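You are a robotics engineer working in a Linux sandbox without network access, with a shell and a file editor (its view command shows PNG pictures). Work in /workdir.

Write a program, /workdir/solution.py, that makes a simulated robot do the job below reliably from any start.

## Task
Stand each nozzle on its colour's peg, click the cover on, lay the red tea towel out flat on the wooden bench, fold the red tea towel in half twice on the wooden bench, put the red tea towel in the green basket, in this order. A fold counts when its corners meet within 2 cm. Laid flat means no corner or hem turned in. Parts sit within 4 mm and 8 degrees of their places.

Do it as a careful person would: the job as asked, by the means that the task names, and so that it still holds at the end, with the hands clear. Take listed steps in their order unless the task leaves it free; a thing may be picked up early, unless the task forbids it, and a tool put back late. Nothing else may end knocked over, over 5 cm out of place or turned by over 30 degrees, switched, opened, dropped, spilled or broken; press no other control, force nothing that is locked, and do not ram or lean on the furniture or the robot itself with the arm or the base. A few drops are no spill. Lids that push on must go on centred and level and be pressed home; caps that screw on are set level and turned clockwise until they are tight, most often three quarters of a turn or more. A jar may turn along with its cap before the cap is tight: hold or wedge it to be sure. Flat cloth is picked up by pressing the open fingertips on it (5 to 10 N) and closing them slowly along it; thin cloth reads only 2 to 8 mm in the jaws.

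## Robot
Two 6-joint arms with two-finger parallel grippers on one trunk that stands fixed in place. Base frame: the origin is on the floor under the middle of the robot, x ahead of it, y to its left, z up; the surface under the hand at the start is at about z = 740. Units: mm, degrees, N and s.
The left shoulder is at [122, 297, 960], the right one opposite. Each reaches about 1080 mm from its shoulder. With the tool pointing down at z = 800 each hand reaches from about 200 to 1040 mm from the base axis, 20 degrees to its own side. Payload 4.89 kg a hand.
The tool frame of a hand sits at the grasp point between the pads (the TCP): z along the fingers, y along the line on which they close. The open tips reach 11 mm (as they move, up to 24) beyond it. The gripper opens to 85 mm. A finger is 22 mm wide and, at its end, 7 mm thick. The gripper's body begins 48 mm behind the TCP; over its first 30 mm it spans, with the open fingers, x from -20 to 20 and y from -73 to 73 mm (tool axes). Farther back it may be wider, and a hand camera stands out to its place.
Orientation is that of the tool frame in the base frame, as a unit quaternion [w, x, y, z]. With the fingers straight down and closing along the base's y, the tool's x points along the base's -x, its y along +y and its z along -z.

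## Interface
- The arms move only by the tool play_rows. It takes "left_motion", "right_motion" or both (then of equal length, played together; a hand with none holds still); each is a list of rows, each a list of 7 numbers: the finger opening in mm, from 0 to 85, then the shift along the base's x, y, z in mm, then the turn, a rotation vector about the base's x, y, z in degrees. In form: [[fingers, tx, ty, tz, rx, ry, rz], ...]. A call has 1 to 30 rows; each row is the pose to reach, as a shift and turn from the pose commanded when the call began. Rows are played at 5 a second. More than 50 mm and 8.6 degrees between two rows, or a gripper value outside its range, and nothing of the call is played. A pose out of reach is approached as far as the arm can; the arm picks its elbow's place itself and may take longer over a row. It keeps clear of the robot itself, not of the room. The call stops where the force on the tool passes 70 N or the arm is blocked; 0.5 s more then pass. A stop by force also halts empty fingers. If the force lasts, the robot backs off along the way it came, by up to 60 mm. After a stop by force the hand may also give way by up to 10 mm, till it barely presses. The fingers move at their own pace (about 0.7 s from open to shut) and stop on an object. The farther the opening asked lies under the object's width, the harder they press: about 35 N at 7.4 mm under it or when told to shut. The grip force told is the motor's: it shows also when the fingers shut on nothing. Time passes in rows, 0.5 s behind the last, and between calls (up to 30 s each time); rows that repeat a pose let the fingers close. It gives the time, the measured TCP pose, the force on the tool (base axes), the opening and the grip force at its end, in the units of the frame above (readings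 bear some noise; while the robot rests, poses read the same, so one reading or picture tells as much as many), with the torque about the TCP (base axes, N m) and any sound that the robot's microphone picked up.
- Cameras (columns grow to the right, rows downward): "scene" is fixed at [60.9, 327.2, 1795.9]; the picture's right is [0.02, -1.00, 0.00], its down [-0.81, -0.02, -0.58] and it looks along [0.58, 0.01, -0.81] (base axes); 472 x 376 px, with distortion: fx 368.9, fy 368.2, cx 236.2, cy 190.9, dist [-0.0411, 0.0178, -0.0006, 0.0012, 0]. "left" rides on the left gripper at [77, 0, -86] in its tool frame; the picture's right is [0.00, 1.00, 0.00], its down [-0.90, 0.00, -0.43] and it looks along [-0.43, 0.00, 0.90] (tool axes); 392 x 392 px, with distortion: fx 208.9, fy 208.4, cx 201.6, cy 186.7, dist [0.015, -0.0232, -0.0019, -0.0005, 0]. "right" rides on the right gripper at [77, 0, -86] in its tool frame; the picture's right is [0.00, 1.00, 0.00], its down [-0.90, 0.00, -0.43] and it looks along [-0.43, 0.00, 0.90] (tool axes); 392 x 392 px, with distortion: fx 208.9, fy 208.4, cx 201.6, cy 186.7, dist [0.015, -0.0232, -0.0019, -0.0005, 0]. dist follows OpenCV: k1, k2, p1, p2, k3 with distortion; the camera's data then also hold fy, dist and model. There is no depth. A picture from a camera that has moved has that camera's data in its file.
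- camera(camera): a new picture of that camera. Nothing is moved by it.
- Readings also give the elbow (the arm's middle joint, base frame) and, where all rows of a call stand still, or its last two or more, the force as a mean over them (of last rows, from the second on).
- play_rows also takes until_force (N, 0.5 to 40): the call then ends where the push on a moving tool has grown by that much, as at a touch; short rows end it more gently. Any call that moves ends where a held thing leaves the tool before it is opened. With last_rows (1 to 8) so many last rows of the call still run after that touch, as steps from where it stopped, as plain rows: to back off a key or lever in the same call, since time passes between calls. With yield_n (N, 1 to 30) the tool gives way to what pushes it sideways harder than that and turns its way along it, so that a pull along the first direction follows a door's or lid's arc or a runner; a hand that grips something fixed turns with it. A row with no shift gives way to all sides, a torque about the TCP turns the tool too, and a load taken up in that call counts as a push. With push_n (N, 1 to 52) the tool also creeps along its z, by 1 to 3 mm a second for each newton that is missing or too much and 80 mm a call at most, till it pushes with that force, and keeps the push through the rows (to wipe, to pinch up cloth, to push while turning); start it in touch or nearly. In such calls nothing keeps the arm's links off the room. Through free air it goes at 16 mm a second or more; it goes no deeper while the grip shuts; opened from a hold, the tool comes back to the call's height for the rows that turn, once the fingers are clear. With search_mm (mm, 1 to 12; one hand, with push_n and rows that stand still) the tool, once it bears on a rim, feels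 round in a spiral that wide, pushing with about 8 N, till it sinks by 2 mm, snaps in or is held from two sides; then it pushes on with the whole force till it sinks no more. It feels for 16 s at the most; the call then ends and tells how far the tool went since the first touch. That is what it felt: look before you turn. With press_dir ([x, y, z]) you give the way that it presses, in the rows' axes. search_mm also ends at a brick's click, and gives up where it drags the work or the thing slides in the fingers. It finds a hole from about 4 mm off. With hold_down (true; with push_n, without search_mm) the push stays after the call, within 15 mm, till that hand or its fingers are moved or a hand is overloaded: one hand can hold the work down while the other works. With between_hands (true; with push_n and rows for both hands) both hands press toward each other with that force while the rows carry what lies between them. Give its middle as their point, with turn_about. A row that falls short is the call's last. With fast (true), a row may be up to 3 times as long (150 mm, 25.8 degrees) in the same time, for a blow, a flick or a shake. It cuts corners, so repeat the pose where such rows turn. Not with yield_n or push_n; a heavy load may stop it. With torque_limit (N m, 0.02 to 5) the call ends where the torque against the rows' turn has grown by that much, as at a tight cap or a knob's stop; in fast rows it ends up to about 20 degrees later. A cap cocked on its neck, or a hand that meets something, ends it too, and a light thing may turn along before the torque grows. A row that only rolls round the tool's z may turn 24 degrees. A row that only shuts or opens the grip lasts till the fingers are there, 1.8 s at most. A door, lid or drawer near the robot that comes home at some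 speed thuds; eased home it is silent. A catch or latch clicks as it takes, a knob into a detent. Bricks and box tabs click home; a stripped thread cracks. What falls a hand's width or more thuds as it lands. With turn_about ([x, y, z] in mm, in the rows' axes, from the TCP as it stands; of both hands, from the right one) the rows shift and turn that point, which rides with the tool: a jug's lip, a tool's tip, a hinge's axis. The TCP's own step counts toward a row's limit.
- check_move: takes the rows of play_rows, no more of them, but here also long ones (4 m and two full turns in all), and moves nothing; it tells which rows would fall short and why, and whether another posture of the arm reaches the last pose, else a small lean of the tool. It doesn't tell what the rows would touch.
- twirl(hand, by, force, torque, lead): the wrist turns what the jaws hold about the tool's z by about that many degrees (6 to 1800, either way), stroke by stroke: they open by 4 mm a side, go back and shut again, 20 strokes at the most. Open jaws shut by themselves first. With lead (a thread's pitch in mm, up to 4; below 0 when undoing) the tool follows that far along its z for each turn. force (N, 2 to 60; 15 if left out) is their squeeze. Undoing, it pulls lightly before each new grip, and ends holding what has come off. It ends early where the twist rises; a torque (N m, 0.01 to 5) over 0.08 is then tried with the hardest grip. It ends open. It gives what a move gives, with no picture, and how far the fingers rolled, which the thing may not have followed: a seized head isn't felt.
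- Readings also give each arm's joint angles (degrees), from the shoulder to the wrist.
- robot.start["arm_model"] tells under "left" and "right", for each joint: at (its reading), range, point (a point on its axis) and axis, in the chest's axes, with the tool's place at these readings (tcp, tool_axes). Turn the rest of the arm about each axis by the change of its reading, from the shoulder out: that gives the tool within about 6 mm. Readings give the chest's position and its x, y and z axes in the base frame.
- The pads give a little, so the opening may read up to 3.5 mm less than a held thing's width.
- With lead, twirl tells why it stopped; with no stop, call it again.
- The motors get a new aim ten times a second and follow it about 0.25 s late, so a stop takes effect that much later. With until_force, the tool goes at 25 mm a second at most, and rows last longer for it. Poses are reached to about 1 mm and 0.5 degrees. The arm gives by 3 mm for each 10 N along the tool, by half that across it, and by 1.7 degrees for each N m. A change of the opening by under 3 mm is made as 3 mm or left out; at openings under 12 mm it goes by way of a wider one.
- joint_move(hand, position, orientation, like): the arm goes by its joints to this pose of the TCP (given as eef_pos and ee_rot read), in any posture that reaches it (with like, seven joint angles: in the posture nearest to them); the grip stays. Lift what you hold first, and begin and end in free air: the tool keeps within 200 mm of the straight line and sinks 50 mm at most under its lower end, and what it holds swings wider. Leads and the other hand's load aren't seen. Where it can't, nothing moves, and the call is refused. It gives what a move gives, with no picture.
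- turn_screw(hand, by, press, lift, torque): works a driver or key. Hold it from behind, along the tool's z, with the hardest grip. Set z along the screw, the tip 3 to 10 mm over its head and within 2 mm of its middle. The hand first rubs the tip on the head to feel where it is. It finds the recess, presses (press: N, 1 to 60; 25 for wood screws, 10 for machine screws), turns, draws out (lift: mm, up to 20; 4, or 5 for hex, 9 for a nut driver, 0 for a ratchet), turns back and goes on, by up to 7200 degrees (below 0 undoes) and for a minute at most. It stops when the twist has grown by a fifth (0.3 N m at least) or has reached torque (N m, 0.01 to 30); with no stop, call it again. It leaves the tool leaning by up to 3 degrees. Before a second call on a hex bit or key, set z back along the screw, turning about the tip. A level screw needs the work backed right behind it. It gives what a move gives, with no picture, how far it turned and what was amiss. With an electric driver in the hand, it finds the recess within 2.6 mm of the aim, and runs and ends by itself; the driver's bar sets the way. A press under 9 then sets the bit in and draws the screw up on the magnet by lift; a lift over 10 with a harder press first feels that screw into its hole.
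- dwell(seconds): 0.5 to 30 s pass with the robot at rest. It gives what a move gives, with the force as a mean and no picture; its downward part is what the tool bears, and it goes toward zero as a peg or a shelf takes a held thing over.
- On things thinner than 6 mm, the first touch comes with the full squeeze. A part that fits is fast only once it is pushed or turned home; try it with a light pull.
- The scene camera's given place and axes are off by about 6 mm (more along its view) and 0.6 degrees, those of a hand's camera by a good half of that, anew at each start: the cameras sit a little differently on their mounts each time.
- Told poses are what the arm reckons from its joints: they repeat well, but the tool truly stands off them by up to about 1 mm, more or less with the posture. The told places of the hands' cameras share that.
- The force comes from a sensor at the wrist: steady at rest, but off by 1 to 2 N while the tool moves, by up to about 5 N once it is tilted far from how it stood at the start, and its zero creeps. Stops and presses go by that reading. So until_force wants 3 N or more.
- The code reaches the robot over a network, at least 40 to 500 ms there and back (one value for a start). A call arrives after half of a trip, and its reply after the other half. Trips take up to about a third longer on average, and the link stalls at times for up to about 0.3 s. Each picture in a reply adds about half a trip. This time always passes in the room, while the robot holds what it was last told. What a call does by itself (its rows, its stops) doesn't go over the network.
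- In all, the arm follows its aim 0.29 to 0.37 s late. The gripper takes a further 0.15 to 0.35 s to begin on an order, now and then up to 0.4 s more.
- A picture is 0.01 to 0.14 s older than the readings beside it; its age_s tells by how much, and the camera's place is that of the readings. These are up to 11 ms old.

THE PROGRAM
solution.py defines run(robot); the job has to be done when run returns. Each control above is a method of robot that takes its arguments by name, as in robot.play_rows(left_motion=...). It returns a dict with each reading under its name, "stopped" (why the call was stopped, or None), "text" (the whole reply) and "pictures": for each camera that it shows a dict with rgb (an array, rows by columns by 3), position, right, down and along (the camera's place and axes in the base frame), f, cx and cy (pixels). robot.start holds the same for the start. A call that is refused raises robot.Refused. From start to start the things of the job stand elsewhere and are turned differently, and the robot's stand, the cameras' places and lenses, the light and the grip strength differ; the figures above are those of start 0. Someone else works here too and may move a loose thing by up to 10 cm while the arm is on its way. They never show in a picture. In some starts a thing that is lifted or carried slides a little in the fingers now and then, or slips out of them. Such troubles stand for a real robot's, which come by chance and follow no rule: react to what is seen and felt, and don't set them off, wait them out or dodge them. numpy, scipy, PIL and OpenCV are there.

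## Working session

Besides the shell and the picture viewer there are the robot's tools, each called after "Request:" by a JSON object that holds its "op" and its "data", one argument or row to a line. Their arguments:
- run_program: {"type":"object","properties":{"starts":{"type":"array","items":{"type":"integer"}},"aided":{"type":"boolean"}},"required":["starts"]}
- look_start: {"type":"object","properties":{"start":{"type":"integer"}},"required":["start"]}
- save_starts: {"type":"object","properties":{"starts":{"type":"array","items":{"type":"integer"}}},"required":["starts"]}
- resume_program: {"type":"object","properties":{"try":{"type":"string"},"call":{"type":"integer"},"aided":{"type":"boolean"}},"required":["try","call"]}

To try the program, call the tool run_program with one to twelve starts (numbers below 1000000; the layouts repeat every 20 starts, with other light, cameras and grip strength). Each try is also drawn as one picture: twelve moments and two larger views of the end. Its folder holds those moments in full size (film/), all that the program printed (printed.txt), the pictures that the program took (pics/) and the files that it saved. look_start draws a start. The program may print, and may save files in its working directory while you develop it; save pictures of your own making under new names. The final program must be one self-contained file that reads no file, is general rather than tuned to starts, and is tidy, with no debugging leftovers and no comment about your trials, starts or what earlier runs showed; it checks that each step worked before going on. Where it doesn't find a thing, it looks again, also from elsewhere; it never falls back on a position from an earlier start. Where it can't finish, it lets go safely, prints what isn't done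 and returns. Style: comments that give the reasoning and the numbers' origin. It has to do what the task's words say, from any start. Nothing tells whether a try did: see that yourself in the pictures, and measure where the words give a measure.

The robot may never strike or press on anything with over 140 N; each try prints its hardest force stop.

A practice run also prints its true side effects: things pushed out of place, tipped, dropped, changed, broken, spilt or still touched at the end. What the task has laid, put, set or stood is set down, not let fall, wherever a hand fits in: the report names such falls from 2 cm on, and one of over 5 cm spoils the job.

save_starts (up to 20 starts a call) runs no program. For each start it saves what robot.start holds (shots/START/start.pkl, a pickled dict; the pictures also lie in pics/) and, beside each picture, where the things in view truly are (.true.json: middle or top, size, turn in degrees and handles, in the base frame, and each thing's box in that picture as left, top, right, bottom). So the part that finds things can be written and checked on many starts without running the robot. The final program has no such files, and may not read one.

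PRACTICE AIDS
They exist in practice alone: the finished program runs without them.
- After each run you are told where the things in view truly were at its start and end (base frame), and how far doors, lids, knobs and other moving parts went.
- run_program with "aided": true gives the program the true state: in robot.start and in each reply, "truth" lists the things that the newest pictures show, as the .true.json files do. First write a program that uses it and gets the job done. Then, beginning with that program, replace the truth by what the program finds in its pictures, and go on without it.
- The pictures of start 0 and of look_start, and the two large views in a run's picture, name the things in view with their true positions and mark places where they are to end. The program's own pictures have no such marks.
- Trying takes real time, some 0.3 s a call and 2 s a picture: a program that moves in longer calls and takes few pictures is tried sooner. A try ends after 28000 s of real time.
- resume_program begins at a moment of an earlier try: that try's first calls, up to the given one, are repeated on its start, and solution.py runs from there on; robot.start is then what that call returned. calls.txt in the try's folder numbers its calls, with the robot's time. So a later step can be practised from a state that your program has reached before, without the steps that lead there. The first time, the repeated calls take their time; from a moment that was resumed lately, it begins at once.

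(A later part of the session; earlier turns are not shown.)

```bash
cd /workdir && cat src/p0_head.py src/p6_run.py src/p5_basket.py
```

```text
"""Stand six nozzles on their pegs, click the cover on, spread a tea towel, fold it twice, put it in its basket.

Units are mm, degrees and N in the robot's base frame.  The left hand does all the work, as the right one does not
reach the free part of the bench.  Every place comes from the left hand's camera; the constants below are sizes of
the robot and of the parts.
"""
import itertools

import cv2
import numpy as np
from scipy import ndimage
from scipy.optimize import least_squares
from scipy.spatial.transform import Rotation

BENCH = 740.0            # height of the work top, from the robot's description
SHOULDER = 960.0         # height of the shoulders
CAMERA_AHEAD = 77.0      # the hand camera stands this far out along the tool's x
UP = np.array([0.0, 0.0, 1.0])


class Failed(Exception):
    """A step of the job could not be done."""


# ---------------------------------------------------------------------------------------------------- geometry

def unit(vector):
    vector = np.asarray(vector, float)
    return vector / max(np.linalg.norm(vector), 1e-9)


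def distance(p, q):
    return np.linalg.norm(np.asarray(p, float) - q, axis=-1)


def heading(vector):
    return float(np.degrees(np.arctan2(vector[1], vector[0])))


def direction(degrees):
    return np.stack([np.cos(np.radians(degrees)), np.sin(np.radians(degrees))], axis=-1)


def left_of(vector):
    return np.array([-vector[1], vector[0]])


def wrap(degrees, period=360.0):
    return (degrees + period / 2) % period - period / 2


def at(xy, z):
    """Points of the plane lifted to the height z."""
    xy = np.asarray(xy, float)
    return np.concatenate([xy, np.full(xy.shape[:-1] + (1,), float(z))], axis=-1)


def circle(xy, z, radius, count=36):
    return at(np.asarray(xy) + radius * direction(np.arange(count) * 360 / count), z)


def turned(axis, degrees):
    return Rotation.from_rotvec(unit(axis) * degrees, degrees=True).as_matrix()


def downward(yaw, lean=0.0):
    """Fingers down, closing across the heading `yaw`, with the camera behind; `lean` tips them along it."""
    return turned(UP, yaw) @ turned([0, 1, 0], -lean) @ np.diag([-1.0, 1.0, -1.0])


def sideways(yaw, pitch, skew=0.0, roll=0.0):
    """A hand whose jaws lie in the plane of a cloth that runs away along `yaw` and `pitch` degrees downward.

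    `skew` turns the fingers to the left within that plane.  The camera is on the right, or with a roll of -180
    on the left.
    """
    across = at(direction(yaw + 90), 0)
    return turned(across, pitch) @ turned(UP, skew) @ turned(across, -90) @ downward(yaw + 90) @ turned(UP, roll)


def tip_reach(gap):
    """How far the fingertips lie beyond the TCP: they swing on 57 mm links, from 11 mm open to 24 mm shut."""
    return np.sqrt(57.0 ** 2 - (gap / 2 - 6) ** 2) - 33.0


# --------------------------------------------------------------------------------------------------------- arm

class Arm:
    """One arm, moved by absolute poses."""

    def __init__(self, robot, hand):
        self.robot, self.hand = robot, hand
        self.axis = np.array(robot.start["arm_model"][hand]["point"][0][:2])
        self.mount = np.zeros(6)      # shift and turn of the camera off its told place, in its own axes
        self.asked_gap = 85.0
        self._read(robot.start)

    def _read(self, reply):
        self.reply = reply
        self.position = np.array(reply[self.hand + "_eef_pos"], float)
        w, x, y, z = reply[self.hand + "_ee_rot"]
        self.axes = Rotation.from_quat([x, y, z, w]).as_matrix()
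        self.force = np.array(reply[self.hand + "_force"], float)
        self.gap = reply[self.hand + "_finger_gap"]
        # Rows count from the commanded pose, which under load lies beyond the measured one by the arm's give:
        # 0.3 mm/N along the tool and half that across.  Readings under 2.5 N may be the sensor's drift.
        self.commanded = self.position.copy()
        if np.linalg.norm(self.force) > 2.5:
            self.commanded -= self.axes @ (self.axes.T @ self.force * [0.15, 0.15, 0.3])

    def _motion(self, poses):
        return {self.hand + "_motion": [[float(gap), *map(float, position - self.commanded),
                                         *map(float, Rotation.from_matrix(axes @ self.axes.T).as_rotvec(degrees=True))]
                                        for gap, position, axes in poses]}

    def can_go(self, *waypoints):
        """Whether the robot finds these poses within its reach and clear of its own body."""
        reply = self.robot.check_move(**self._motion([(self.asked_gap, *pose) for pose in waypoints]))
        return "fall short" not in reply["text"]

    def play(self, poses, **options):
        """Play (gap, position, axes) rows.  Returns why the call was stopped, or None."""
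        for first in range(0, len(poses), 30):
            part = poses[first:first + 30]
            self._read(self.robot.play_rows(**self._motion(part), **options))
            self.asked_gap = part[-1][0]
            if self.reply["stopped"]:
                return self.reply["stopped"]
            # A row that is out of reach ends a call without a word.
            if not options and distance(self.position, part[-1][1]) > 20:
                return "a place was out of reach"
        return None

    def move(self, *waypoints, gap=None, step=45.0, rest=1, **options):
        """Go through (position, axes) waypoints on straight lines; axes of None keep the orientation."""
        gap = self.asked_gap if gap is None else gap
        position, axes, poses = self.commanded, self.axes, []
        for goal, goal_axes in waypoints:
            goal, goal_axes = np.asarray(goal, float), axes if goal_axes is None else goal_axes
            turn = Rotation.from_matrix(goal_axes @ axes.T).as_rotvec(degrees=True)
            # A row may take 50 mm and 8.6 degrees.
            count = max(1, int(np.ceil(max(distance(goal, position) / step, np.linalg.norm(turn) / 7.5))))
            poses += [(gap, position + (goal - position) * share,
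                       Rotation.from_rotvec(turn * share, degrees=True).as_matrix() @ axes)
                      for share in np.arange(1, count + 1) / count]
            position, axes = goal, goal_axes
        return self.play(poses + [(gap, position, axes)] * rest, **options)

    def go(self, *waypoints, **options):
        """Move through free air.  Returns False if what the hand held has slipped out, which ends the move."""
        stopped = self.move(*waypoints, **options)
        if stopped and "left the tool" not in stopped:
            raise Failed(f"the arm was stopped on its way ({stopped})")
        return not stopped

    def travel(self, goal, axes, height, gap=None):
        """Rise to `height`, cross over and come down on the goal."""
        start, goal = self.commanded, np.asarray(goal, float)
        route = [(at(start[:2], height), None)] if start[2] < height - 3 else []
        # The wrist cannot turn through the heading that points back at the arm's base, so a long turn is split.
        before = wrap(heading(self.axes[:, 1]) - 90 - self.outward(start))
        after = wrap(heading(axes[:, 1]) - 90 - self.outward(goal))
        over = at(goal[:2], max(height, goal[2]))
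        if abs(after - before) > 140:
            middle = (at(start[:2], max(height, start[2])) + over) / 2
            route.append((middle, downward(self.outward(middle) + (before + after) / 2)))
        route.append((over, axes))
        if goal[2] < height - 0.5:
            route.append((goal, axes))
        if not self.go(*route, gap=gap):
            self.go(*route[-2:], gap=gap)

    def grip(self, gap):
        """Set the fingers and return the opening they come to."""
        self.play([(gap, self.commanded, self.axes)] * 3)
        return self.gap

    def outward(self, xy):
        """Heading of the arm's plane when the hand is at xy; the wrist stands 133 mm to the side of that plane."""
        offset = np.asarray(xy)[:2] - self.axis
        return heading(offset) + np.degrees(np.arcsin(min(133 / np.linalg.norm(offset), 1)))

    def reaches(self, position, axes):
        """Whether the pose can be reached with the elbow still a little bent; the lengths are the arm model's."""
        wrist = position - 242 * axes[:, 2] - at(self.axis, SHOULDER)
        ahead = at(direction(self.outward(wrist[:2] + self.axis)), 0)
        forearm_end = wrist - 100 * unit(np.cross(axes[:, 2], np.cross(UP, ahead)))
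        return np.hypot(forearm_end @ ahead, forearm_end[2]) < 810

    def easy_yaw(self, xy, yaw):
        """Of the two headings that close the fingers on the same line, the one nearer the wrist's middle."""
        return self.outward(xy) + wrap(yaw - self.outward(xy), 180)

    def look(self):
        return View(self.robot.camera(camera=self.hand)["pictures"][self.hand], self.mount)

    def look_down_on(self, xy, z, yaw=None, gap=None, height=860.0):
        """Take a picture with the camera straight above xy and the TCP at the height z."""
        yaw = self.outward(xy) if yaw is None else yaw
        self.travel(at(xy + CAMERA_AHEAD * direction(yaw), z), downward(yaw), min(height, z), gap)
        return self.look()


# ------------------------------------------------------------------------------------------------------ camera

class View:
    """A picture of a hand camera, with the camera's place corrected by `mount`."""

    def __init__(self, picture, mount):
        self.picture, self.rgb = picture, picture["rgb"]
        told = np.array([picture["right"], picture["down"], picture["along"]], float)
        self.axes = Rotation.from_rotvec(mount[3:], degrees=True).as_matrix() @ told
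        self.position = np.array(picture["position"], float) + mount[:3] @ told
        self.lens = np.array([[picture["f"], 0, picture["cx"]], [0, picture["fy"], picture["cy"]], [0, 0, 1]])
        self.distortion = np.array(picture["dist"], float)

    def pixels(self, points):
        local = (np.asarray(points, float) - self.position) @ self.axes.T
        depth = np.maximum(local[..., 2], 1.0)
        x, y = local[..., 0] / depth, local[..., 1] / depth
        k1, k2, p1, p2, k3 = self.distortion
        r2 = np.minimum(x * x + y * y, 2.2)    # beyond the picture's corners the polynomial would fold back
        radial = 1 + r2 * (k1 + r2 * (k2 + r2 * k3))
        u = x * radial + 2 * p1 * x * y + p2 * (r2 + 2 * x * x)
        v = y * radial + 2 * p2 * x * y + p1 * (r2 + 2 * y * y)
        return np.stack([u, v], axis=-1) * self.lens.diagonal()[:2] + self.lens[:2, 2]

    def on_plane(self, pixel, z):
        x, y = cv2.undistortPoints(np.array([[pixel]], float), self.lens, self.distortion).ravel()
        ray = np.array([x, y, 1.0]) @ self.axes
        return (self.position + ray * (z - self.position[2]) / min(ray[2], -0.05))[:2]

    def sample(self, image, points):
        """Values of an image of this view at a grid of points in the room."""
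        where = self.pixels(points).astype(np.float32)
        return cv2.remap(image, where[..., 0], where[..., 1], cv2.INTER_LINEAR)

    def hsv(self):
        return cv2.cvtColor(cv2.GaussianBlur(self.rgb.astype(np.float32) / 255, (0, 0), 0.8), cv2.COLOR_RGB2HSV)


# ------------------------------------------------------------------------------------------------------ the job

def leave(arm, bench):
    """Set down whatever the hand still holds, and lift it clear."""
    if arm.asked_gap < 30 and arm.gap > CLOTH_GAP:
        arm.go((arm.commanded + 25 * UP, None), step=10)
        if bench and bench.zone.to_local(arm.position)[1] < 60:
            # Let go in front of the bench, the towel would fall to the floor.
            height = max(arm.position[2] - BENCH, 150)
            arm.go((at(arm.position[:2], BENCH + height), None), bench.tips((0, 200), height, 45), step=20)
        arm.move((at(arm.position[:2], BENCH + 15), None), step=5, rest=0, until_force=4)
        arm.grip(min(arm.gap + 14, 85))
        arm.go((arm.commanded - 40 * arm.axes[:, 2], None), step=15)
    arm.go((at(arm.position[:2], max(arm.position[2], CLEAR + 80)), None))


def run(robot):
    arm, bench = Arm(robot, "left"), None
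    to_do = ["stand the nozzles on their pegs", "click the cover on", "lay the towel flat", "fold it twice",
             "put it in the basket"]
    try:
        park(Arm(robot, "right"))
        case, cover = stand_nozzles(arm)
        to_do.pop(0)
        case = click_cover(arm, case, cover)
        to_do.pop(0)
        bench = Bench(arm, case)
        bench.make_room()
        towel = lay_flat(bench)
        to_do.pop(0)
        if fold_twice(bench, towel):
            to_do.pop(0)
        put_in_basket(bench)
        to_do.pop()
    except (Failed, robot.Refused) as problem:
        print("Stopped:", problem)
        trace("FAILED", problem)
    for tidy_up in (lambda: leave(arm, bench), lambda: bench and return_basket(bench)):
        try:
            tidy_up()
        except (Failed, robot.Refused) as problem:
            print("Could not tidy up:", problem)
    print("Not done: " + "; ".join(to_do) if to_do else "Done.")
    trace("TODO", to_do)


# ------------------------------------------------------------------------------------------------------- basket

GRIP = 30.0       # the folded towel is held this near its corners, so that they cannot part
SKEW = 30.0       # and with the fingers turned toward its middle, which also spares the arm's reach
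TILT = hanging_tilt(PACK, GRIP)


def way_down(bench, centre, lengthwise, skew):
    """Poses that lay the hanging towel down round `centre`, far end first.

    At the end the hand is steep enough for its body to clear the basket's rim.
    """
    yaw = 90 - heading(lengthwise) + TILT
    return [bench.tips(centre + ahead * direction(90 - yaw), height, pitch, yaw, skew - TILT) for ahead, height, pitch in
            [(80, 300, 20), (100, 250, 20), (90, 210, 20), (50, 165, 25), (-65, 62, 50), (-100, 29, 55)]]


def way_into(bench, basket, skew, shift=0.0):
    """The way down into the basket, or None if it is out of reach.  The floor has 29 mm to spare round the towel."""
    centre = basket.centre + [shift, 0] - 14 * basket.crosswise - 8 * basket.lengthwise
    poses = way_down(bench, centre, basket.lengthwise, skew)
    return poses if all(bench.arm.reaches(*pose) for pose in poses) else None


def fetch_basket(bench):
    """Slide the basket back to its place, or as little nearer as the arm needs."""
    basket = bench.basket()
    for _ in range(3):
        back = 10 - bench.basket_shift if bench.basket_shift > 25 else 0
        shift = next((by for by in back - np.arange(0, 150, 5) if way_into(bench, basket, SKEW - 3, by)), None)
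        trace("fetch", bench.basket_shift, shift)
        if shift is None:
            break
        if shift == 0:
            return basket
        # Another 5 mm cover the error of the next look.
        basket = bench.shift_basket(basket, shift - 5)
    raise Failed("the basket could not be brought within reach")


def open_end_out(bench, basket):
    """Slide the folded towel until its open end stands out over the edge.  Returns the place to hold and its direction."""
    pack = bench.towel()
    # The robot's body leaves more room for a skewed hand farther along the edge.
    here, last = pack.corners[0, 0] + GRIP, basket.near - 19 - PACK[0] + GRIP
    along = next((along for along in np.arange(here, last, 20) if bench.easy_skew(along - 5, SKEW) == SKEW), last)
    if along > here + 15:
        spot = pack.centre + 25 * pack.crosswise
        bench.slide(spot, spot + [along - here, 0], pack.crosswise, 90 - heading(pack.lengthwise))
        pack = bench.towel()
    length = None
    for count in range(4):
        foot, inward = pack.side(-1, 20, 150)
        sideward = -left_of(inward)
        across, reach = (pack.outline - foot) @ sideward, (pack.outline - foot) @ inward
        # The end droops once it overhangs, so from then on it is told from the fold at the rear.
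        rear = np.median(reach[(abs(across - 50) < 25) & (reach > 120)])
        length = length or rear - np.percentile(reach[(abs(across - 35) < 20) & (reach < reach.min() + 40)], 30)
        hold = foot + inward * (rear - length) + GRIP * sideward
        trace("open end", hold, inward * 57.3, length)
        if count == 3 or hold[1] < 1 - OVERHANG:
            break
        spot = hold + 55 * inward + 45 * sideward
        bench.slide(spot, spot - [0, hold[1] + OVERHANG + 3], inward, 90 - heading(inward))
        pack = bench.towel()
    return hold, inward


def carry_to_basket(bench, basket):
    """Take the folded towel by its corners and lay it in the basket, or back on the bench if that has been moved away."""
    arm, tips = bench.arm, bench.tips
    hold, inward = open_end_out(bench, basket)
    square = 90 - heading(inward)
    skew = bench.easy_skew(hold[0], SKEW + square)
    start = bench.take_hem(hold[0], skew)
    if start is None:
        return
    rel(bench, 'held')
    # The wrist is nearly straight here and its joints swing fast, so the hand leaves the edge slowly and unturned.
    held = arm.go(tips(start, 14, LEVEL, 0, skew), tips(start + [0, 12], 45, LEVEL, 0, skew), step=10, rest=0)
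    skew -= square
    lift = [tips(start + ahead * direction(90 - square - TILT), height, pitch, square + TILT, skew - TILT)
            for ahead, height, pitch in [(45, 110, 20), (110, 210, 30), (150, 300, 30)]]
    # From here the camera sees the basket on both sides of the hanging towel.
    lookouts = [tips(basket.centre - [back, 0], 300, 70, 0, skew - TILT) for back in (165, 200, 235, 270)]
    if not (held and arm.go(*lift, next((pose for pose in lookouts if arm.reaches(*pose)), lookouts[-1]), step=20, rest=3)):
        return
    try:
        poses = way_into(bench, Basket(arm.look(), bench.zone), skew)
    except Failed:
        poses = None
    trace("carry", skew, square, poses is not None)
    poses = poses or way_down(bench, np.array([bench.zone.tray + 110, 135]), direction(90), skew)
    if arm.go(poses[0], step=20, rest=5):
        arm.go(*poses[1:], step=15)
    rel(bench, 'down')
    arm.grip(16)
    back = arm.commanded - 45 * arm.axes[:, 2]
    arm.go((back, None), (back + 120 * UP, None), step=15, rest=0)


def put_in_basket(bench):
    for _ in range(3):
        carry_to_basket(bench, fetch_basket(bench))
        basket = bench.basket()
        towel = Towel(Plan(basket.view, bench.zone, BENCH + 12))
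        spread_now(bench.zone, 'END', basket.centre)
        if basket.holds(towel.outline):
            return
        if basket.holds(towel.centre):
            raise Failed("the towel lies on the basket's rim")
    raise Failed("the towel could not be put in the basket")


def return_basket(bench):
    """Leave the basket within 35 mm of where it was found."""
    for _ in range(3):
        if bench.basket_shift > 35:
            bench.shift_basket(bench.basket(), -bench.basket_shift)
        elif bench.basket_shift < -35:
            bench.push_basket(bench.basket(), -bench.basket_shift)
```

```bash
cd /workdir && cat src/p2_see.py; cat dev/hook.py; cat dev/mk.sh
```

```text
# ------------------------------------------------------------------------------------ seeing bench and towel

# Sizes measured in pictures: the flat towel, and the rim of the basket with its height.
WIDTH, LENGTH = 292.0, 431.0
BASKET_SIZE, BASKET_HEIGHT = np.array([241.0, 308.0]), 38.0
CLOTH = BENCH + 2.0
OVERVIEW = BENCH + 365.0       # from here the camera sees 130 mm behind it, 400 mm to each side and far ahead

# The corners of a rectangle in the zone's axes: front near, front far, rear far, rear near.
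CORNERS = np.array([(-1.0, -1.0), (1.0, -1.0), (1.0, 1.0), (-1.0, 1.0)])


def disc(radius):
    return cv2.getStructuringElement(cv2.MORPH_ELLIPSE, (2 * radius + 1, 2 * radius + 1))


def opened(mask, radius):
    return cv2.morphologyEx(mask.astype(np.uint8), cv2.MORPH_OPEN, disc(radius)) > 0


def closed(mask, radius):
    return cv2.morphologyEx(mask.astype(np.uint8), cv2.MORPH_CLOSE, disc(radius)) > 0


def grown(mask, radius):
    return cv2.dilate(mask.astype(np.uint8), disc(radius)) > 0


def largest_patch(mask):
    labels, count = ndimage.label(mask)
    return ndimage.binary_fill_holes(labels == 1 + np.argmax(np.bincount(labels.ravel())[1:])) if count else mask


class Zone:
    """Axes on the bench.  The first runs along the front edge, away from the robot; the second leads inward."""

    FIRST, SHAPE = np.array([-330, -120]), (940, 720)      # the part that plans show, at 1 mm a pixel
    LOOKOUT = np.array([-90.0, 215.0])                     # where the camera stands to see all of the flat towel

    def __init__(self, origin, inward, tray=-300.0):
        self.origin, self.inward, self.along = np.asarray(origin, float), inward, inward + 90
        self.tray = tray                                   # how far along the edge the tray reaches
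        self.axes = direction(np.array([self.along, self.inward]))
        self.grid = self.to_base(self.FIRST + np.moveaxis(np.indices(self.SHAPE), 0, -1))

    @classmethod
    def seen_from(cls, xy, yaw):
        """Stand-in axes for a camera at xy with this heading, while the bench's edge is not known."""
        return cls(xy - cls.LOOKOUT @ direction(np.array([yaw, yaw - 90])), yaw - 90)

    def to_base(self, local):
        return self.origin + np.asarray(local, float) @ self.axes

    def to_local(self, xy):
        return (np.asarray(xy, float)[..., :2] - self.origin) @ self.axes.T

    def points(self, mask):
        return np.argwhere(mask) + self.FIRST.astype(float)

    def pick(self, image, local, order=1):
        """Values of a plan's image at points of the zone."""
        where = np.moveaxis(np.atleast_2d(local) - self.FIRST, -1, 0)
        return ndimage.map_coordinates(image, where, order=order).reshape(np.shape(local)[:-1])


class Plan:
    """A view redrawn from above and sorted by colour ratios, which shade does not change.

    Against the wood, log(red / green) is 0.7 higher on the towel's checks and 0.5 lower on the basket, and
    log(green / blue) is some 0.2 lower all over the towel and on the floor.  Cloth is sought up to `depth` from the edge.
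    """

    def __init__(self, view, zone, z=CLOTH, depth=np.inf):
        self.view, self.zone = view, zone
        self.rgb = view.sample(view.rgb, at(zone.grid, z))
        self.seen = ~grown(~self.rgb.any(axis=2), 4)
        self.light = np.log(cv2.GaussianBlur(self.rgb.astype(np.float32), (0, 0), 1.3) + 6)
        red, yellow = self.light[..., 0] - self.light[..., 1], self.light[..., 1] - self.light[..., 2]
        red -= np.median(red[self.seen])
        yellow -= np.percentile(yellow[self.seen & (np.abs(red) < 0.15)], 75)
        # Bench and floor, without what is coloured and without the black fingers.
        green = self.light[..., 1]
        self.plain = self.seen & ~grown((np.abs(red) > 0.25) | (green < np.median(green[self.seen]) - 0.7), 8)
        self.green = opened(self.seen & (red < -0.3), 3)
        # The pink stripes count only next to the checks, and a blurred edge only up to half its height.
        pink = (red - yellow) * (zone.to_local(zone.grid)[..., 1] < depth)
        checks = largest_patch(closed(opened(self.seen & (pink > 0.5) & (red > 0.2), 1), 11))
        stripes = (red > 0.07) & (pink > 0.26) & (pink > 0.5 * cv2.dilate(pink, disc(3))) & grown(checks, 18)
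        self.cloth = largest_patch(closed(checks | opened(stripes, 1), 9))


def box_round(points):
    """Centre, lengthwise direction (leading inward), length and width of the least rectangle round points."""
    centre, (first, second), angle = cv2.minAreaRect(np.asarray(points, np.float32))
    lengthwise = direction(angle if first > second else angle + 90)
    return np.array(centre), lengthwise * (1 if lengthwise[1] > 0 else -1), max(first, second), min(first, second)


class Towel:
    """The towel's outline in the zone's axes."""

    def __init__(self, plan, least=0.08):
        self.plan, self.zone = plan, plan.zone
        self.share = plan.cloth.sum() / (WIDTH * LENGTH)
        if self.share < least:
            raise Failed("the towel was not found")
        self.depth = cv2.distanceTransform(plan.cloth.astype(np.uint8), cv2.DIST_L2, 5)
        self.outline = self.zone.points(plan.cloth & (self.depth < 1.5))
        self.centre, self.lengthwise, self.length, self.width = box_round(self.outline)
        self.crosswise = -left_of(self.lengthwise)
        self.corners = np.array([self.corner(signs) for signs in CORNERS])

    def inside(self, local):
        """How far points lie inside the outline."""
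        return self.zone.pick(self.depth, local, order=0)

    def side(self, sign, start, stop):
        """A line through the near (-1) or far (1) side of the outline between two distances from the edge.

        Returns the point at which it meets the edge, and its direction, leading inward.
        """
        rows = [row for row in np.arange(int(start), stop, 3) if (self.outline[:, 1] == row).any()]
        if len(rows) < 8:
            raise Failed("the towel does not lie as expected")
        slope, offset = np.polyfit(rows, [sign * (sign * self.outline[self.outline[:, 1] == row, 0]).max() for row in rows], 1)
        return np.array([offset, 0.0]), unit([slope, 1])

    def corner(self, signs):
        """The outermost point toward a corner of the box, without the mask's rounding and the picture's blur."""
        ways = signs[:, None] * np.array([self.crosswise, self.lengthwise])
        reach = self.outline @ ways.T
        near = distance(reach, reach[np.argmax(reach.sum(axis=1))]) < 12
        return (reach[near].max(axis=0) - [0.5, 2]) @ ways


def front_edge(plans, around, case, robot):
    """A point on the bench's edge near `around` and the heading into the bench, both in the base frame.

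    Of the lines that part the case from the robot, it is the strongest one that two plans show in the same place.
    Joints and shadows on the floor lie lower, so they shift from one plan to the other.
    """
    zone = plans[0].zone
    near = plans[0].plain & plans[1].plain & (distance(zone.grid, around) < 330)
    near[1::2] = near[:, 1::2] = False
    first, second = [np.stack(np.gradient(cv2.GaussianBlur(plan.light, (0, 0), 2), axis=(0, 1)), axis=-1)[near] @ zone.axes
                     for plan in plans]
    cells, offsets, best = zone.grid[near] - around, np.arange(-330.0, 331, 2), (0.0, 0.0, 0.0)
    for inward in range(360):
        way = direction(inward)
        parts = ((robot - around) @ way < offsets - 80) & (offsets < (case - around) @ way - 80)
        if parts.any():
            # The edge changes the log of the light by 0.02 to 0.05 a millimetre, the grain by a tenth of that.
            shared = np.minimum((first @ way * (second @ way)).sum(axis=1) / 0.03 ** 2, 1)
            rows = np.round((cells @ way + 330) / 2).astype(int)
            score = parts * np.bincount(rows, shared, 331) / (np.bincount(rows, minlength=331) + 40)
            best = max(best, (score.max(), offsets[np.argmax(score)], inward))
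    score, offset, inward = best
    trace("edge", score, offset, inward)
    if score < 0.15:
        raise Failed("the bench's edge was not found")
    return refine_edge(plans[0], around + offset * direction(inward), inward)


def refine_edge(plan, point, inward):
    """Fit a rough edge to the steepest change of colour, station by station."""
    stations, steps = np.arange(-200.0, 201, 5), np.arange(-14.0, 14.1, 0.5)
    for _ in range(2):
        across, along = direction(inward), direction(inward + 90)
        places = plan.zone.to_local(point + steps[None, :, None] * across + stations[:, None, None] * along)
        change = np.linalg.norm([ndimage.gaussian_filter(plan.zone.pick(channel, places), (1, 3), order=(0, 1))
                                 for channel in np.moveaxis(plan.light, -1, 0)], axis=0)
        free = plan.zone.pick(plan.plain.astype(float), places).min(axis=1) > 0.5
        good = free & (change.max(axis=1) > 0.005)
        if good.sum() < 20:
            raise Failed("the bench's edge was not found")
        found = steps[change.argmax(axis=1)][good]
        shift, slope = least_squares(lambda line: line[0] + line[1] * stations[good] - found, [0, 0], loss="cauchy").x
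        point, inward = point + shift * across, inward - np.degrees(np.arctan(slope))
    return point, inward


def tray_side(plan, case):
    """How far along the edge the tray reaches.  The wood's grain runs that way, so only the rim draws a line."""
    places = np.stack(np.meshgrid(np.arange(case[0], case[0] + 190), case[1] + np.arange(-200.0, 40, 2)), axis=-1)
    slope = np.abs(ndimage.gaussian_filter1d(plan.zone.pick(plan.light[..., 1], places), 1.5, axis=1, order=1))
    free = plan.zone.pick((plan.seen & ~grown(plan.cloth | ~plan.seen, 12)).astype(float), places) > 0.5
    lines = np.flatnonzero(((slope > 0.025) & free).sum(axis=0) > 0.6 * len(places))
    return case[0] + max(lines[-1] if len(lines) else 0, CASE_RADIUS + 10)


class Basket:
    """The basket's rim in the zone's axes, from a view that looks at it along the front edge."""

    def __init__(self, view, zone):
        self.view = view
        # The towel may hide its middle, so all large green patches on this side of the tray count.
        labels, _ = ndimage.label(Plan(view, zone, BENCH + BASKET_HEIGHT).green)
        green = zone.points((labels > 0) & (np.bincount(labels.ravel()) > 1500)[labels])
        green = green[green[:, 0] > zone.tray + 50]
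        if len(green) < 0.2 * BASKET_SIZE.prod():
            raise Failed("the basket was not found")
        centre, self.lengthwise, length, width = box_round(green)
        self.crosswise = -left_of(self.lengthwise)
        if not (-10 < width - BASKET_SIZE[0] < 30 and abs(length - BASKET_SIZE[1]) < 15):
            raise Failed("the basket was not found")
        # The outside of the near wall widens the green patch, so the far side is the one to go by.
        self.centre = centre + self.crosswise * (width - BASKET_SIZE[0]) / 2
        # Its corners are rounded to 25 mm.
        self.near = self.centre[0] - 25 - (BASKET_SIZE / 2 - 25) @ np.abs([self.crosswise[0], self.lengthwise[0]])

    def holds(self, points):
        return (np.abs((points - self.centre) @ np.array([self.crosswise, self.lengthwise]).T) < BASKET_SIZE / 2).all()


np.set_printoptions(precision=1, suppress=True, linewidth=200)
import os, sys, pickle
_ARM = []; _N = [0]; _T = {}; _B = {}
def trace(*a):
    def f(x):
        return ('%.2f' % x) if isinstance(x, float) else x
    print('[%.0f]' % (_ARM[0].reply['clock'] if _ARM else 0), *map(f, a), file=open('trace.txt', 'a'))
def start_no():
    return int(os.getcwd().split('start')[-1])
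_init = Arm.__init__
def _init2(self, robot, hand):
    _init(self, robot, hand)
    if hand == 'left': _ARM[:] = [self]
Arm.__init__ = _init2
def _look2(self):
    rep = self.robot.camera(camera=self.hand)
    _T.clear(); _T.update({t['name']: t for t in rep.get('truth') or []}); _B.update(_T)
    return View(rep['pictures'][self.hand], self.mount)
Arm.look = _look2
def _dump(view, z, o, tag):
    cv2.imwrite('v%02d.jpg' % _N[0], o)
    pickle.dump(dict(picture=view.picture, mount=_ARM[0].mount, zone=(z.origin, z.inward, z.tray), truth=dict(_T), tag=tag), open('v%02d.pkl' % _N[0], 'wb'))
    _N[0] += 1
_tinit = Towel.__init__
def _tinit2(t, plan, **k):
    _tinit(t, plan, **k); z = plan.zone; tag = sys._getframe(2).f_code.co_name[:9]
    o = plan.rgb[:, :, ::-1].copy(); o[plan.cloth & (t.depth < 1.5)] = (0, 255, 0)
    px = lambda q: (int(q[1] - z.FIRST[1]), int(q[0] - z.FIRST[0]))
    txt = '%s %.2f' % (tag, t.share); w = _T.get('red tea towel')
    if w:
        c = z.to_local(w['own_corners'])
        for i, q in enumerate(c):
            cv2.circle(o, px(q), 4, (255, 0, 0), -1); cv2.putText(o, str(i), px(q + [-6, 4]), 0, 0.9, (255, 0, 0), 2)
        txt += ' T%.2f z%d' % (w['lies_open'], w['top_z'] - 740)
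        trace('TOWEL', _N[0], tag, c.round().astype(int).tolist(), [int(q[2] - 740) for q in w['own_corners']], w['lies_open'], int(w['top_z'] - 740), 'seen %.3f %.0f %.0f' % (t.share, t.length, t.width), t.corners.round().astype(int).tolist())
    else:
        trace('TOWEL', _N[0], tag, 'seen %.3f %.0f %.0f' % (t.share, t.length, t.width), t.corners.round().astype(int).tolist())
    o = o[80:620, 20:660].copy(); cv2.putText(o, txt, (28, 525), 0, 1.1, (0, 255, 255), 2)
    _dump(plan.view, z, o, tag)
Towel.__init__ = _tinit2
_binit = Basket.__init__
def _binit2(b, view, z):
    pickle.dump(dict(picture=view.picture, mount=_ARM[0].mount, zone=(z.origin, z.inward, z.tray), truth=dict(_T)), open('b%03d.pkl' % _ARM[0].reply['clock'], 'wb'))
    _binit(b, view, z); w = _T.get('towel basket'); be = _B.get('wooden bench')
    trace('BASKET', b.centre, w and b.centre - z.to_local(w['top']), w and wrap(heading(b.lengthwise @ z.axes) - w['yaw'] - 90, 180), 'zone', be and (z.origin - be['top'][:2]) @ direction(np.array([45., -45.])).T, wrap(z.inward), z.tray)
Basket.__init__ = _binit2
def snap(tag, rgb=None):
    "a hand picture into the v series"
    v = _ARM[0].look(); o = cv2.resize(v.rgb[30:361, :, ::-1], (640, 540), interpolation=cv2.INTER_CUBIC)
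    cv2.putText(o, tag, (28, 525), 0, 1.1, (0, 255, 255), 2); cv2.imwrite('v%02d.jpg' % _N[0], o)
    pickle.dump(dict(picture=v.picture, mount=_ARM[0].mount, truth=dict(_T), tag=tag), open('v%02d.pkl' % _N[0], 'wb')); _N[0] += 1
    return v
def scene_shot(zone, tag, local=(0, 200)):
    rep = _ARM[0].robot.camera(camera='scene'); p = rep['pictures']['scene']; T = {t['name']: t for t in rep.get('truth') or []}
    w = T.get('red tea towel')
    if w: trace('SCENE', tag, np.c_[zone.to_local(w['own_corners']), np.array(w['own_corners'])[:, 2] - 740].round().astype(int).tolist())
    v = View(p, np.zeros(6)); u, w = v.pixels(at(zone.to_base(local), 780)).astype(int)
    o = cv2.resize(p['rgb'][max(w - 72, 0):w + 72, max(u - 85, 0):u + 85, ::-1], (640, 540), interpolation=cv2.INTER_CUBIC)
    cv2.putText(o, tag, (28, 525), 0, 1.1, (0, 255, 255), 2)
    cv2.imwrite('v%02d.jpg' % _N[0], o); _N[0] += 1
P = {}
def spread_now(z, tag, origin=0):
    w = _T.get('red tea towel')
    if not w: return
    c = np.array(w['own_corners'])
    trace('SPREAD', tag, '%.0f %.0f' % (distance(c[:, None, :2], c[:, :2]).max(), distance(c[:, None], c).max()), np.c_[z.to_local(c) - origin, c[:, 2] - 740].round().astype(int).tolist(), w['lies_open'], int(w['top_z'] - 740))
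_move = Arm.move
def _move2(self, *w, **k):
    st = _move(self, *w, **k); goal = np.asarray(w[-1][0], float)
    if not k.get('until_force') and not k.get('push_n') and k.get('rest', 1) and (st or distance(self.position, goal) > 8):
        trace('SHORT', sys._getframe(2).f_code.co_name, st, self.position - goal, self.reply[self.hand + '_joint angles'], self.reply['text'][-200:].replace('\n', ' '))
    return st
Arm.move = _move2
def rel(bench, tag):
    "true corners from the fingertips, in the zone's axes"
    arm = bench.arm; T = {t['name']: t for c in ('left',) for t in arm.robot.camera(camera=c).get('truth') or []}
    w = T.get('red tea towel'); tip = arm.position + 24 * arm.axes[:, 2]
    if w:
        c = np.array(w['own_corners']) - tip; trace('REL', tag, np.c_[c[:, :2] @ bench.zone.axes.T, c[:, 2]].round().astype(int).tolist())


def guarded(f):
    def g(robot):
        try: f(robot)
        except Exception:
            import traceback; trace('CRASH', traceback.format_exc()[-500:].replace('\n', ' | '))
    return g

def true_off(xy, name):
    return name in _T and np.array(_T[name]['centre'][:2]) - xy
def true_now(xy, *names):
    _ARM[0].look(); trace('TRUE', *[true_off(xy, n) for n in names])
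cd /workdir; cat src/p*.py dev/hook.py ${1:+dev/$1.py} > solution.py; python3 -m py_compile solution.py
```

```bash
cd /workdir && cat src/p1_case.py
```

```text
# ------------------------------------------------------------------------------------------- nozzles and cover

# Sizes of the parts, measured in close pictures.  Profiles are (height, radius) from the foot up.
TRAY = BENCH + 4.0
CASE_FLOOR = TRAY + 16.0
CASE_RADIUS = 65.0
RING = 38.8                                             # the six pegs stand on a ring of this radius
PEG = [(0, 16.0), (0.1, 10.0), (26, 3.0)]               # on its coloured disc
NOZZLE = [(0, 15.5), (8, 15.5), (10, 14.0), (44, 6.0)]
COVER_HEIGHT = 81.0                                     # with the knob
KNOB_RADIUS, KNOB_HEIGHT = 12.0, 16.0

# Hue range and least saturation of each paint; wood and the steel tray stay under a saturation of 0.45.
PAINTS = {"red": (-20, 9, 0.42), "orange": (10, 32, 0.55), "yellow": (37, 70, 0.45),
          "green": (78, 175, 0.23), "blue": (200, 242, 0.35), "purple": (250, 330, 0.28)}


def paint_blobs(view, colour):
    """Masks of the separate patches of one paint."""
    low, high, saturation = PAINTS[colour]
    hsv = view.hsv()
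    mask = ((hsv[..., 0] - low) % 360 < high - low) & (hsv[..., 1] > saturation) & (hsv[..., 2] > 0.1)
    labels, count = ndimage.label(ndimage.binary_opening(mask))
    sizes = np.bincount(labels.ravel())
    blobs = []
    for label in range(1, count + 1):
        if 30 < sizes[label] < 9000:
            # The parts are nearly convex, and the hull takes in a nozzle's dark mouth.
            hull = cv2.convexHull(cv2.findNonZero((labels == label).astype(np.uint8)))
            blob = cv2.fillConvexPoly(np.zeros(mask.shape, np.uint8), hull, 1) > 0
            if sizes[label] > 0.6 * blob.sum():
                blobs.append(blob)
    return blobs


def middle_of(mask):
    moments = cv2.moments(mask.astype(np.float32))
    return np.array([moments["m10"], moments["m01"]]) / max(moments["m00"], 1e-9)


def silhouette(view, foot, profile, axis=UP):
    """How a turned solid with its foot at this point looks in the view."""
    across = unit(np.cross(axis, [0.6, 0.8, 0.001]))
    ring = direction(np.arange(0, 360, 12)) @ np.array([across, np.cross(axis, across)])
    rims = [view.pixels(foot + height * np.asarray(axis) + radius * ring) for height, radius in profile]
    fine = np.zeros([3 * size for size in view.rgb.shape[:2]], np.uint8)
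    for pair in zip(rims, rims[1:]):
        hull = cv2.convexHull(np.round((np.vstack(pair) * 3 + 1) * 16).astype(np.int32))
        cv2.fillConvexPoly(fine, hull, 255, shift=4)
    return cv2.resize(fine, view.rgb.shape[1::-1], interpolation=cv2.INTER_AREA).astype(np.float32) / 255


def overlap(model, mask):
    return float(np.minimum(model, mask).sum() / max(np.maximum(model, mask).sum(), 1))


def fit_upright(view, blob, z, profile):
    """Where an upright solid on the plane z stands if the blob is its picture, and how well the shapes agree."""
    seen = view.on_plane(middle_of(blob), z + 10)
    xy = seen.copy()
    for _ in range(3):
        model = silhouette(view, at(xy, z), profile)
        if model.sum() < 10:
            return xy, 0.0
        xy = xy + seen - view.on_plane(middle_of(model), z + 10)
    return xy, overlap(silhouette(view, at(xy, z), profile), blob)


def disc_centre(view, xy):
    """Centre a guess on the rim of a peg's disc, where the colour changes fastest toward the white floor."""
    rgb = view.rgb.astype(np.float32) + 4
    tint = rgb / rgb.sum(axis=2, keepdims=True)
    spokes, radii = direction(np.arange(0, 360, 10)), np.arange(12.0, 20.1, 0.5)
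    for _ in range(4):
        samples = view.sample(tint, at(xy + radii[None, :, None] * spokes[:, None], CASE_FLOOR))
        change = (np.diff(samples, axis=1) ** 2).sum(axis=2) + 1e-12
        rim = change @ (radii[1:] - 0.25) / change.sum(axis=1)
        xy = xy + 2 * (rim - rim.mean()) @ spokes / len(spokes)
    return xy


class Case:
    """The case as one view shows it: its `centre` and each colour's `peg`."""

    def __init__(self, view, blobs):
        self.view = view
        self.seen = {colour: fit_upright(view, blob, CASE_FLOOR, PEG)[0] for colour, blob in blobs.items()}
        self.from_above = distance(view.position[:2], np.mean(list(self.seen.values()), axis=0)) < 25
        if self.from_above:
            self.seen = {colour: disc_centre(view, xy) for colour, xy in self.seen.items()}
        self.centre = np.mean(list(self.seen.values()), axis=0)
        # The pegs make a regular hexagon, which averages out the error of each.
        angles = {colour: heading(xy - self.centre) for colour, xy in self.seen.items()}
        phase = heading(direction(6 * np.array(list(angles.values()))).sum(axis=0)) / 6
        self.peg = {colour: self.centre + RING * direction(angle - wrap(angle - phase, 60))
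                    for colour, angle in angles.items()}
        self.error = max(distance(self.peg[colour], self.seen[colour]) for colour in self.peg)

    def mouth(self, colour):
        """Brightness at the place of a seated nozzle's tip, over that of the paint round it."""
        value = self.view.hsv()[..., 2]
        tip = np.array([circle(self.peg[colour], CASE_FLOOR + NOZZLE[-1][0], radius) for radius in (0.5, 1.5, 2.5)])
        paint = circle(self.peg[colour], CASE_FLOOR + 10, 12.5)[None]
        return float(np.percentile(self.view.sample(value, tip), 20) / np.median(self.view.sample(value, paint)))

    def empty(self):
        """Colours with no nozzle seated: a nozzle shows its dark mouth, where a bare peg is as bright as its disc."""
        return [colour for colour in PAINTS if self.mouth(colour) > 0.65]

    def stands_in(self, view):
        """Whether a later view shows the filled case unmoved.  A held cover may veil half of the nozzles."""
        misses = [min([distance(fit_upright(view, blob, CASE_FLOOR, NOZZLE)[0], peg) for blob in paint_blobs(view, colour)] + [99])
                  for colour, peg in self.peg.items()]
        trace("through cover", np.array(misses))
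        return sorted(misses)[2] < 4


def case_in(view):
    """Six patches of different paints on a ring of the right size, or None."""
    blobs = {colour: sorted(paint_blobs(view, colour), key=np.sum, reverse=True) for colour in PAINTS}
    if not all(blobs.values()):
        return None
    spots = {colour: np.array([view.on_plane(middle_of(blob), CASE_FLOOR + 8) for blob in found])
             for colour, found in blobs.items()}
    best = None
    for four in itertools.product(*(spots[colour] for colour in ("yellow", "green", "blue", "purple"))):
        rough = np.mean(four, axis=0)
        if distance(four, rough).max() > 1.5 * RING:
            continue
        # Of each paint take the largest patch there; the pale rim of the orange disc can pass for red.
        chosen = {colour: blobs[colour][np.argmax(distance(spots[colour], rough) < 1.7 * RING)] for colour in PAINTS}
        case = Case(view, chosen)
        # The leaflet's drawing of the case stands high over the bench, so its ring comes out too wide.
        if case.error < (best.error if best else 6):
            best = case
    return best


SURVEY = BENCH + 340.0     # the fingers pass over the leaflet, the tallest thing on the bench (265 mm)
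CLEAR = BENCH + 120.0      # the fingers pass over the cover on its case (90 mm)


def search_places(arm):
    """Places all over the arm's reach; a picture from the survey height covers some 600 mm."""
    return [arm.axis + reach * direction(angle)
            for reach, angle in [(450, -22), (450, 15), (650, -15), (480, -45), (650, 15), (450, 50)]]


def measure_case(arm, near, yaw=None, z=CLEAR + 25):
    """The case from straight above, if it is about there."""
    yaw = arm.outward(near) if yaw is None else yaw
    for _ in range(3):
        # The picture ends 16 degrees behind the vertical, so stand back a little to keep every tip in it.
        case = case_in(arm.look_down_on(near - 6 * direction(yaw), z, yaw))
        if case is None or case.from_above:
            return case
        near = case.centre
    return None


def find_case(arm, near=None, yaw=None):
    """Measure the case where it last was, or else search for it from high up."""
    case = None if near is None else measure_case(arm, near, yaw)
    for place in search_places(arm):
        if case:
            break
        rough = case_in(arm.look_down_on(place, SURVEY, height=SURVEY))
        case = rough and measure_case(arm, rough.centre)
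    if case is None:
        raise Failed("the nozzle case was not found")
    return case


def calibrate(arm, case):
    """Find how the camera sits on its mount (some 3 mm off its told place) from four views of the pegs.

    Turning the hand round the case tells the camera's shift, a second height its tilt, and the ring's size its distance.
    """
    middle = arm.outward(case.centre)
    cases = [case] + [measure_case(arm, case.centre, middle + turn, z)
                      for z, turn in [(CLEAR + 10, 95), (CLEAR + 130, 30), (CLEAR + 10, -75)]]
    cases = [other for other in cases if other and distance(other.centre, case.centre) < 15]
    pixels = [other.view.pixels(at([other.seen[colour] for colour in PAINTS], CASE_FLOOR)) for other in cases]
    angles = np.array([heading(case.peg[colour] - case.centre) for colour in PAINTS])

    def misfit(values):
        mount, pegs = values[:6], at(values[6:8] + RING * direction(angles + values[8]), CASE_FLOOR)
        # Pixels are good to 0.4, and the mount to 3 mm and 0.4 degrees.
        errors = [(View(other.view.picture, mount).pixels(pegs) - seen).ravel() / 0.4
                  for other, seen in zip(cases, pixels)]
        return np.concatenate(errors + [mount / [3, 3, 3, 0.4, 0.4, 0.4]])

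    fit = least_squares(misfit, [*arm.mount, *case.centre, 0], loss="soft_l1")
    arm.mount = fit.x[:6]
    trace("calibration", arm.mount, len(cases), np.sqrt(np.mean(fit.fun ** 2)) * 0.4)


def loose_nozzles(view, colour, case, least):
    """Places outside the case where the view may show the nozzle of this colour standing."""
    blobs, places = paint_blobs(view, colour), []
    for blob in blobs:
        xy, agreement = fit_upright(view, blob, TRAY, NOZZLE)
        if agreement > least and CASE_RADIUS + 8 < distance(xy, case.centre) < 450:
            # A red check of the towel has others round it; a nozzle stands alone.
            around = silhouette(view, at(xy, TRAY + 10), [(0, 42), (1, 42)]) > 0.5
            if sum((other & around).any() for other in blobs) == 1:
                places.append(xy)
    return places


def agreed(sightings):
    """A place that two views give alike.  What is drawn on the leaflet stands higher and shifts between views."""
    for first, second in itertools.combinations(sightings, 2):
        for p, q in itertools.product(first, second):
            if distance(p, q) < 5:
                return (p + q) / 2
    return None


def find_cover(views, case, near=None):
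    """The clear cover shows by its edges only: search for the centre round which its circles fit all views."""
    rims = [(TRAY, CASE_RADIUS, 1.0), (TRAY + COVER_HEIGHT, KNOB_RADIUS, 0.6),
            (TRAY + COVER_HEIGHT - KNOB_HEIGHT, KNOB_RADIUS, 0.4)]
    middle, half = (case.centre, 380) if near is None else (near, 120)
    steps = np.arange(-half, half + 1.0)
    grid = middle + np.stack(np.meshgrid(steps, steps), axis=-1)
    score = np.zeros(grid.shape[:2], np.float32)
    for view in views:
        grey = np.log(cv2.cvtColor(view.rgb, cv2.COLOR_RGB2GRAY).astype(np.float32) + 8)
        for z, radius, weight in rims:
            plan = cv2.GaussianBlur(view.sample(grey, at(grid, z)), (0, 0), 1.5)
            dx, dy = cv2.Sobel(plan, -1, 1, 0) / 8, cv2.Sobel(plan, -1, 0, 1) / 8
            # Edge directions with doubled angles, so that light-to-dark and dark-to-light count alike; faint
            # edges count nearly as much as strong ones.
            strength = dx * dx + dy * dy + 0.006 ** 2
            span = np.arange(-radius - 4, radius + 5)
            x, y = np.meshgrid(span, span)
            band = np.exp(-0.5 * (np.hypot(x, y) - radius) ** 2)
            band *= weight / band.sum() / np.maximum(x * x + y * y, 1)
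            score += cv2.filter2D((dx * dx - dy * dy) / strength, -1, band * (x * x - y * y))
            score += cv2.filter2D(2 * dx * dy / strength, -1, band * 2 * x * y)
    score[distance(grid, case.centre) < 2 * CASE_RADIUS - 8] = 0
    peak = np.unravel_index(np.argmax(score), score.shape)
    return grid[peak], float(score[peak] / len(views))


def grasp_yaw(arm, xy, obstacles):
    """The heading that keeps the open fingers and their links farthest from (centre, radius) obstacles."""
    def room(yaw):
        hand = xy + np.outer([-55, -30, 30, 55], direction(yaw + 90))
        return min([distance(hand, centre).min() - radius for centre, radius in obstacles] + [45])
    middle = arm.outward(xy)
    return max(middle + np.arange(-90, 90, 5), key=lambda yaw: room(yaw) - 0.02 * abs(yaw - middle))


def survey_tray(arm, case, colours):
    """Places of the loose nozzles and of the cover.  Views are added round the case until all are seen twice."""
    back = unit(arm.axis - case.centre)
    views, sightings = [], {colour: [] for colour in colours}
    # The camera looks ahead, so it stands on the robot's side of what it is to see.
    for nearer, side in [(190, 60), (190, -60), (90, 0), (270, 0), (140, 150), (140, -170), (0, -70), (0, 70)]:
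        place = case.centre + nearer * back + side * left_of(back)
        place = arm.axis + unit(place - arm.axis) * max(distance(place, arm.axis), 300)
        views.append(arm.look_down_on(place, SURVEY - 30, gap=85, height=SURVEY - 30))
        for colour in colours:
            sightings[colour].append(loose_nozzles(views[-1], colour, case, 0.52))
        places = {colour: agreed(sightings[colour]) for colour in colours}
        places = {colour: xy for colour, xy in places.items() if xy is not None}
        cover, score = find_cover(views[-2:], case)
        trace("survey", list(places), cover, score)
        if len(views) > 1 and len(places) == len(colours) and score > 0.9:
            break
    return places, cover


def pick_nozzle(arm, colour, xy, yaw, case):
    """Take the nozzle by its foot, the only part of it that is not a cone.  Returns whether it is held."""
    gap = 42.0
    for turn in (0, 90, 45):
        axes = downward(arm.easy_yaw(xy, yaw + turn))
        arm.travel(at(xy, TRAY + 100), axes, CLEAR, gap)
        # It may have been moved while the arm was on its way.
        seen = [place for place in loose_nozzles(arm.look(), colour, case, 0.56) if distance(place, xy) < 10]
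        if not seen:
            return False
        trace(colour, "nozzle", seen[0], distance(seen[0], xy))
        xy = seen[0]
        # The foot is only 8 mm high, so feel for the surface.  An early touch is the tray's rim or a neighbour.
        touch = at(xy, TRAY + tip_reach(gap))
        arm.move((touch + 55 * UP, axes), (touch + 11 * UP, axes), step=20)
        arm.move((touch - 8 * UP, axes), step=3, rest=0, until_force=4)
        trace("touch", arm.position - touch)
        if arm.position[2] < touch[2] + 2:
            arm.move((at(xy, arm.position[2] + 2.5), axes), rest=0)
            if 26 < arm.grip(20) < 33:
                return True
            arm.grip(gap)
    return False


def place_nozzle(arm, colour, case):
    """Lower the held nozzle over its peg.  Returns the case as last seen."""
    def yaw():
        # The nozzles leave 8 mm between neighbours, so one finger goes inside the ring and one outside.
        return arm.easy_yaw(case.centre, heading(case.peg[colour] - case.centre) + 90)

    case = find_case(arm, case.centre, yaw())
    trace("case", case.centre, case.error, np.array([case.mouth(c) * 10 for c in PAINTS]), arm.gap, true_off(case.centre, 'nozzle case'))
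    if arm.gap < 26:
        return case
    axes = downward(yaw())
    seat = at(case.peg[colour], CASE_FLOOR + 1 + tip_reach(31))
    arm.travel(seat + 45 * UP, axes, CLEAR - 20)
    arm.move((seat + 14 * UP, axes), step=15)
    arm.move((seat - 4 * UP, axes), step=3, rest=0, until_force=4)
    trace("set", arm.position - seat, arm.gap)
    arm.grip(41)
    arm.move((arm.position + 55 * UP, None), step=20, rest=0)
    return case


def stand_nozzles(arm):
    """Returns the filled case and where the cover was seen."""
    case = find_case(arm)
    calibrate(arm, case)
    case = find_case(arm, case.centre)
    for _ in range(4):
        places, cover = survey_tray(arm, case, case.empty())
        for colour in list(places):
            xy = places.pop(colour)
            obstacles = [(other, 16) for other in places.values()] + [(cover, CASE_RADIUS), (case.centre, 45)]
            if pick_nozzle(arm, colour, xy, grasp_yaw(arm, xy, obstacles), case):
                case = place_nozzle(arm, colour, case)
        case = find_case(arm, case.centre)
        trace("case", case.centre, case.error, np.array([case.mouth(c) * 10 for c in PAINTS]))
        if not case.empty():
            return case, cover
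    raise Failed("no nozzle stands on these pegs: " + ", ".join(case.empty()))


def locate_cover(arm, case, near):
    """The loose cover from straight above.  If it is not where it was seen, the tray is surveyed again."""
    for _ in range(5):
        cover, score = find_cover([arm.look_down_on(near, CLEAR + 40, gap=60)], case, near)
        trace("cover", cover, score)
        if score > 0.8 and distance(cover, near) < 6:
            return cover
        near = cover if score > 0.6 else survey_tray(arm, case, [])[1]
    raise Failed("the cover was not found")


def take_knob(arm, xy, foot):
    """Grip the knob of the cover whose rim stands at the height `foot`.  Returns whether it is held."""
    yaw = arm.outward(xy)
    knob = at(xy, foot + COVER_HEIGHT - KNOB_HEIGHT + 2 + tip_reach(2 * KNOB_RADIUS))
    # Each grip centres the cover along the line on which the fingers close, so two at right angles centre it fully.
    arm.travel(knob, downward(yaw + 45), CLEAR + 10, gap=45)
    arm.grip(15)
    arm.grip(45)
    arm.go((knob, downward(yaw - 45)))
    return holds_knob(arm.grip(0))


def holds_knob(gap):
    return abs(gap - 2 * KNOB_RADIUS) < 4


def press_cover(arm, case, height):
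    """Set the held cover on the case and press it home.  Returns whether its catch was heard to snap."""
    # The cover's rim rides 9.5 mm over the tray on the case's catch, which takes about 30 N.
    seat = at(case.centre, TRAY + 9.5 + COVER_HEIGHT - KNOB_HEIGHT + 2 + tip_reach(2 * KNOB_RADIUS))
    if not (arm.go((at(case.centre, height), None), step=25) and arm.go((seat + 14 * UP, None), step=12)):
        return False
    arm.move((seat - 8 * UP, None), step=3, until_force=5)
    trace("cover touch", arm.position - seat, arm.gap)
    if arm.position[2] > seat[2] + 3.5:
        return False
    for push in (20, 36, 45):
        arm.play([(0, arm.commanded, arm.axes)] * 7, push_n=push)
        trace("push", push, arm.position - seat, arm.force, arm.reply.get("heard"))
        if "snap" in str(arm.reply.get("heard")):
            return True
    return False


def click_cover(arm, case, near):
    """Carry the cover over the nozzles and click it on.  Returns the case as last seen."""
    for _ in range(4):
        near = locate_cover(arm, case, near)
        if take_knob(arm, near, TRAY):
            taken = arm.commanded, arm.axes
            lifted = taken[0][2] + 75      # the rim clears the nozzles' tips, 60 mm over the tray
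            arm.go((at(near, lifted), None), step=15)
            view = arm.look_down_on(case.centre, lifted, height=lifted)
            if case.stands_in(view) and holds_knob(arm.gap) and press_cover(arm, case, lifted):
                arm.grip(45)
                arm.go((at(case.centre, CLEAR + 30), None), rest=0)
                return case
            if holds_knob(arm.gap):
                arm.travel(taken[0] + 10 * UP, taken[1], lifted)
                arm.move((taken[0] - 8 * UP, None), step=3, until_force=4)
        arm.grip(45)
        case = find_case(arm, case.centre)
    raise Failed("the cover did not click on")


def park(arm):
    """Draw the idle hand up and back along its own arm, out of the other one's way."""
    goal = arm.axis + 400 * unit(arm.position[:2] - arm.axis)
    arm.travel(at(goal, SURVEY + 30), arm.axes, SURVEY + 30)
```

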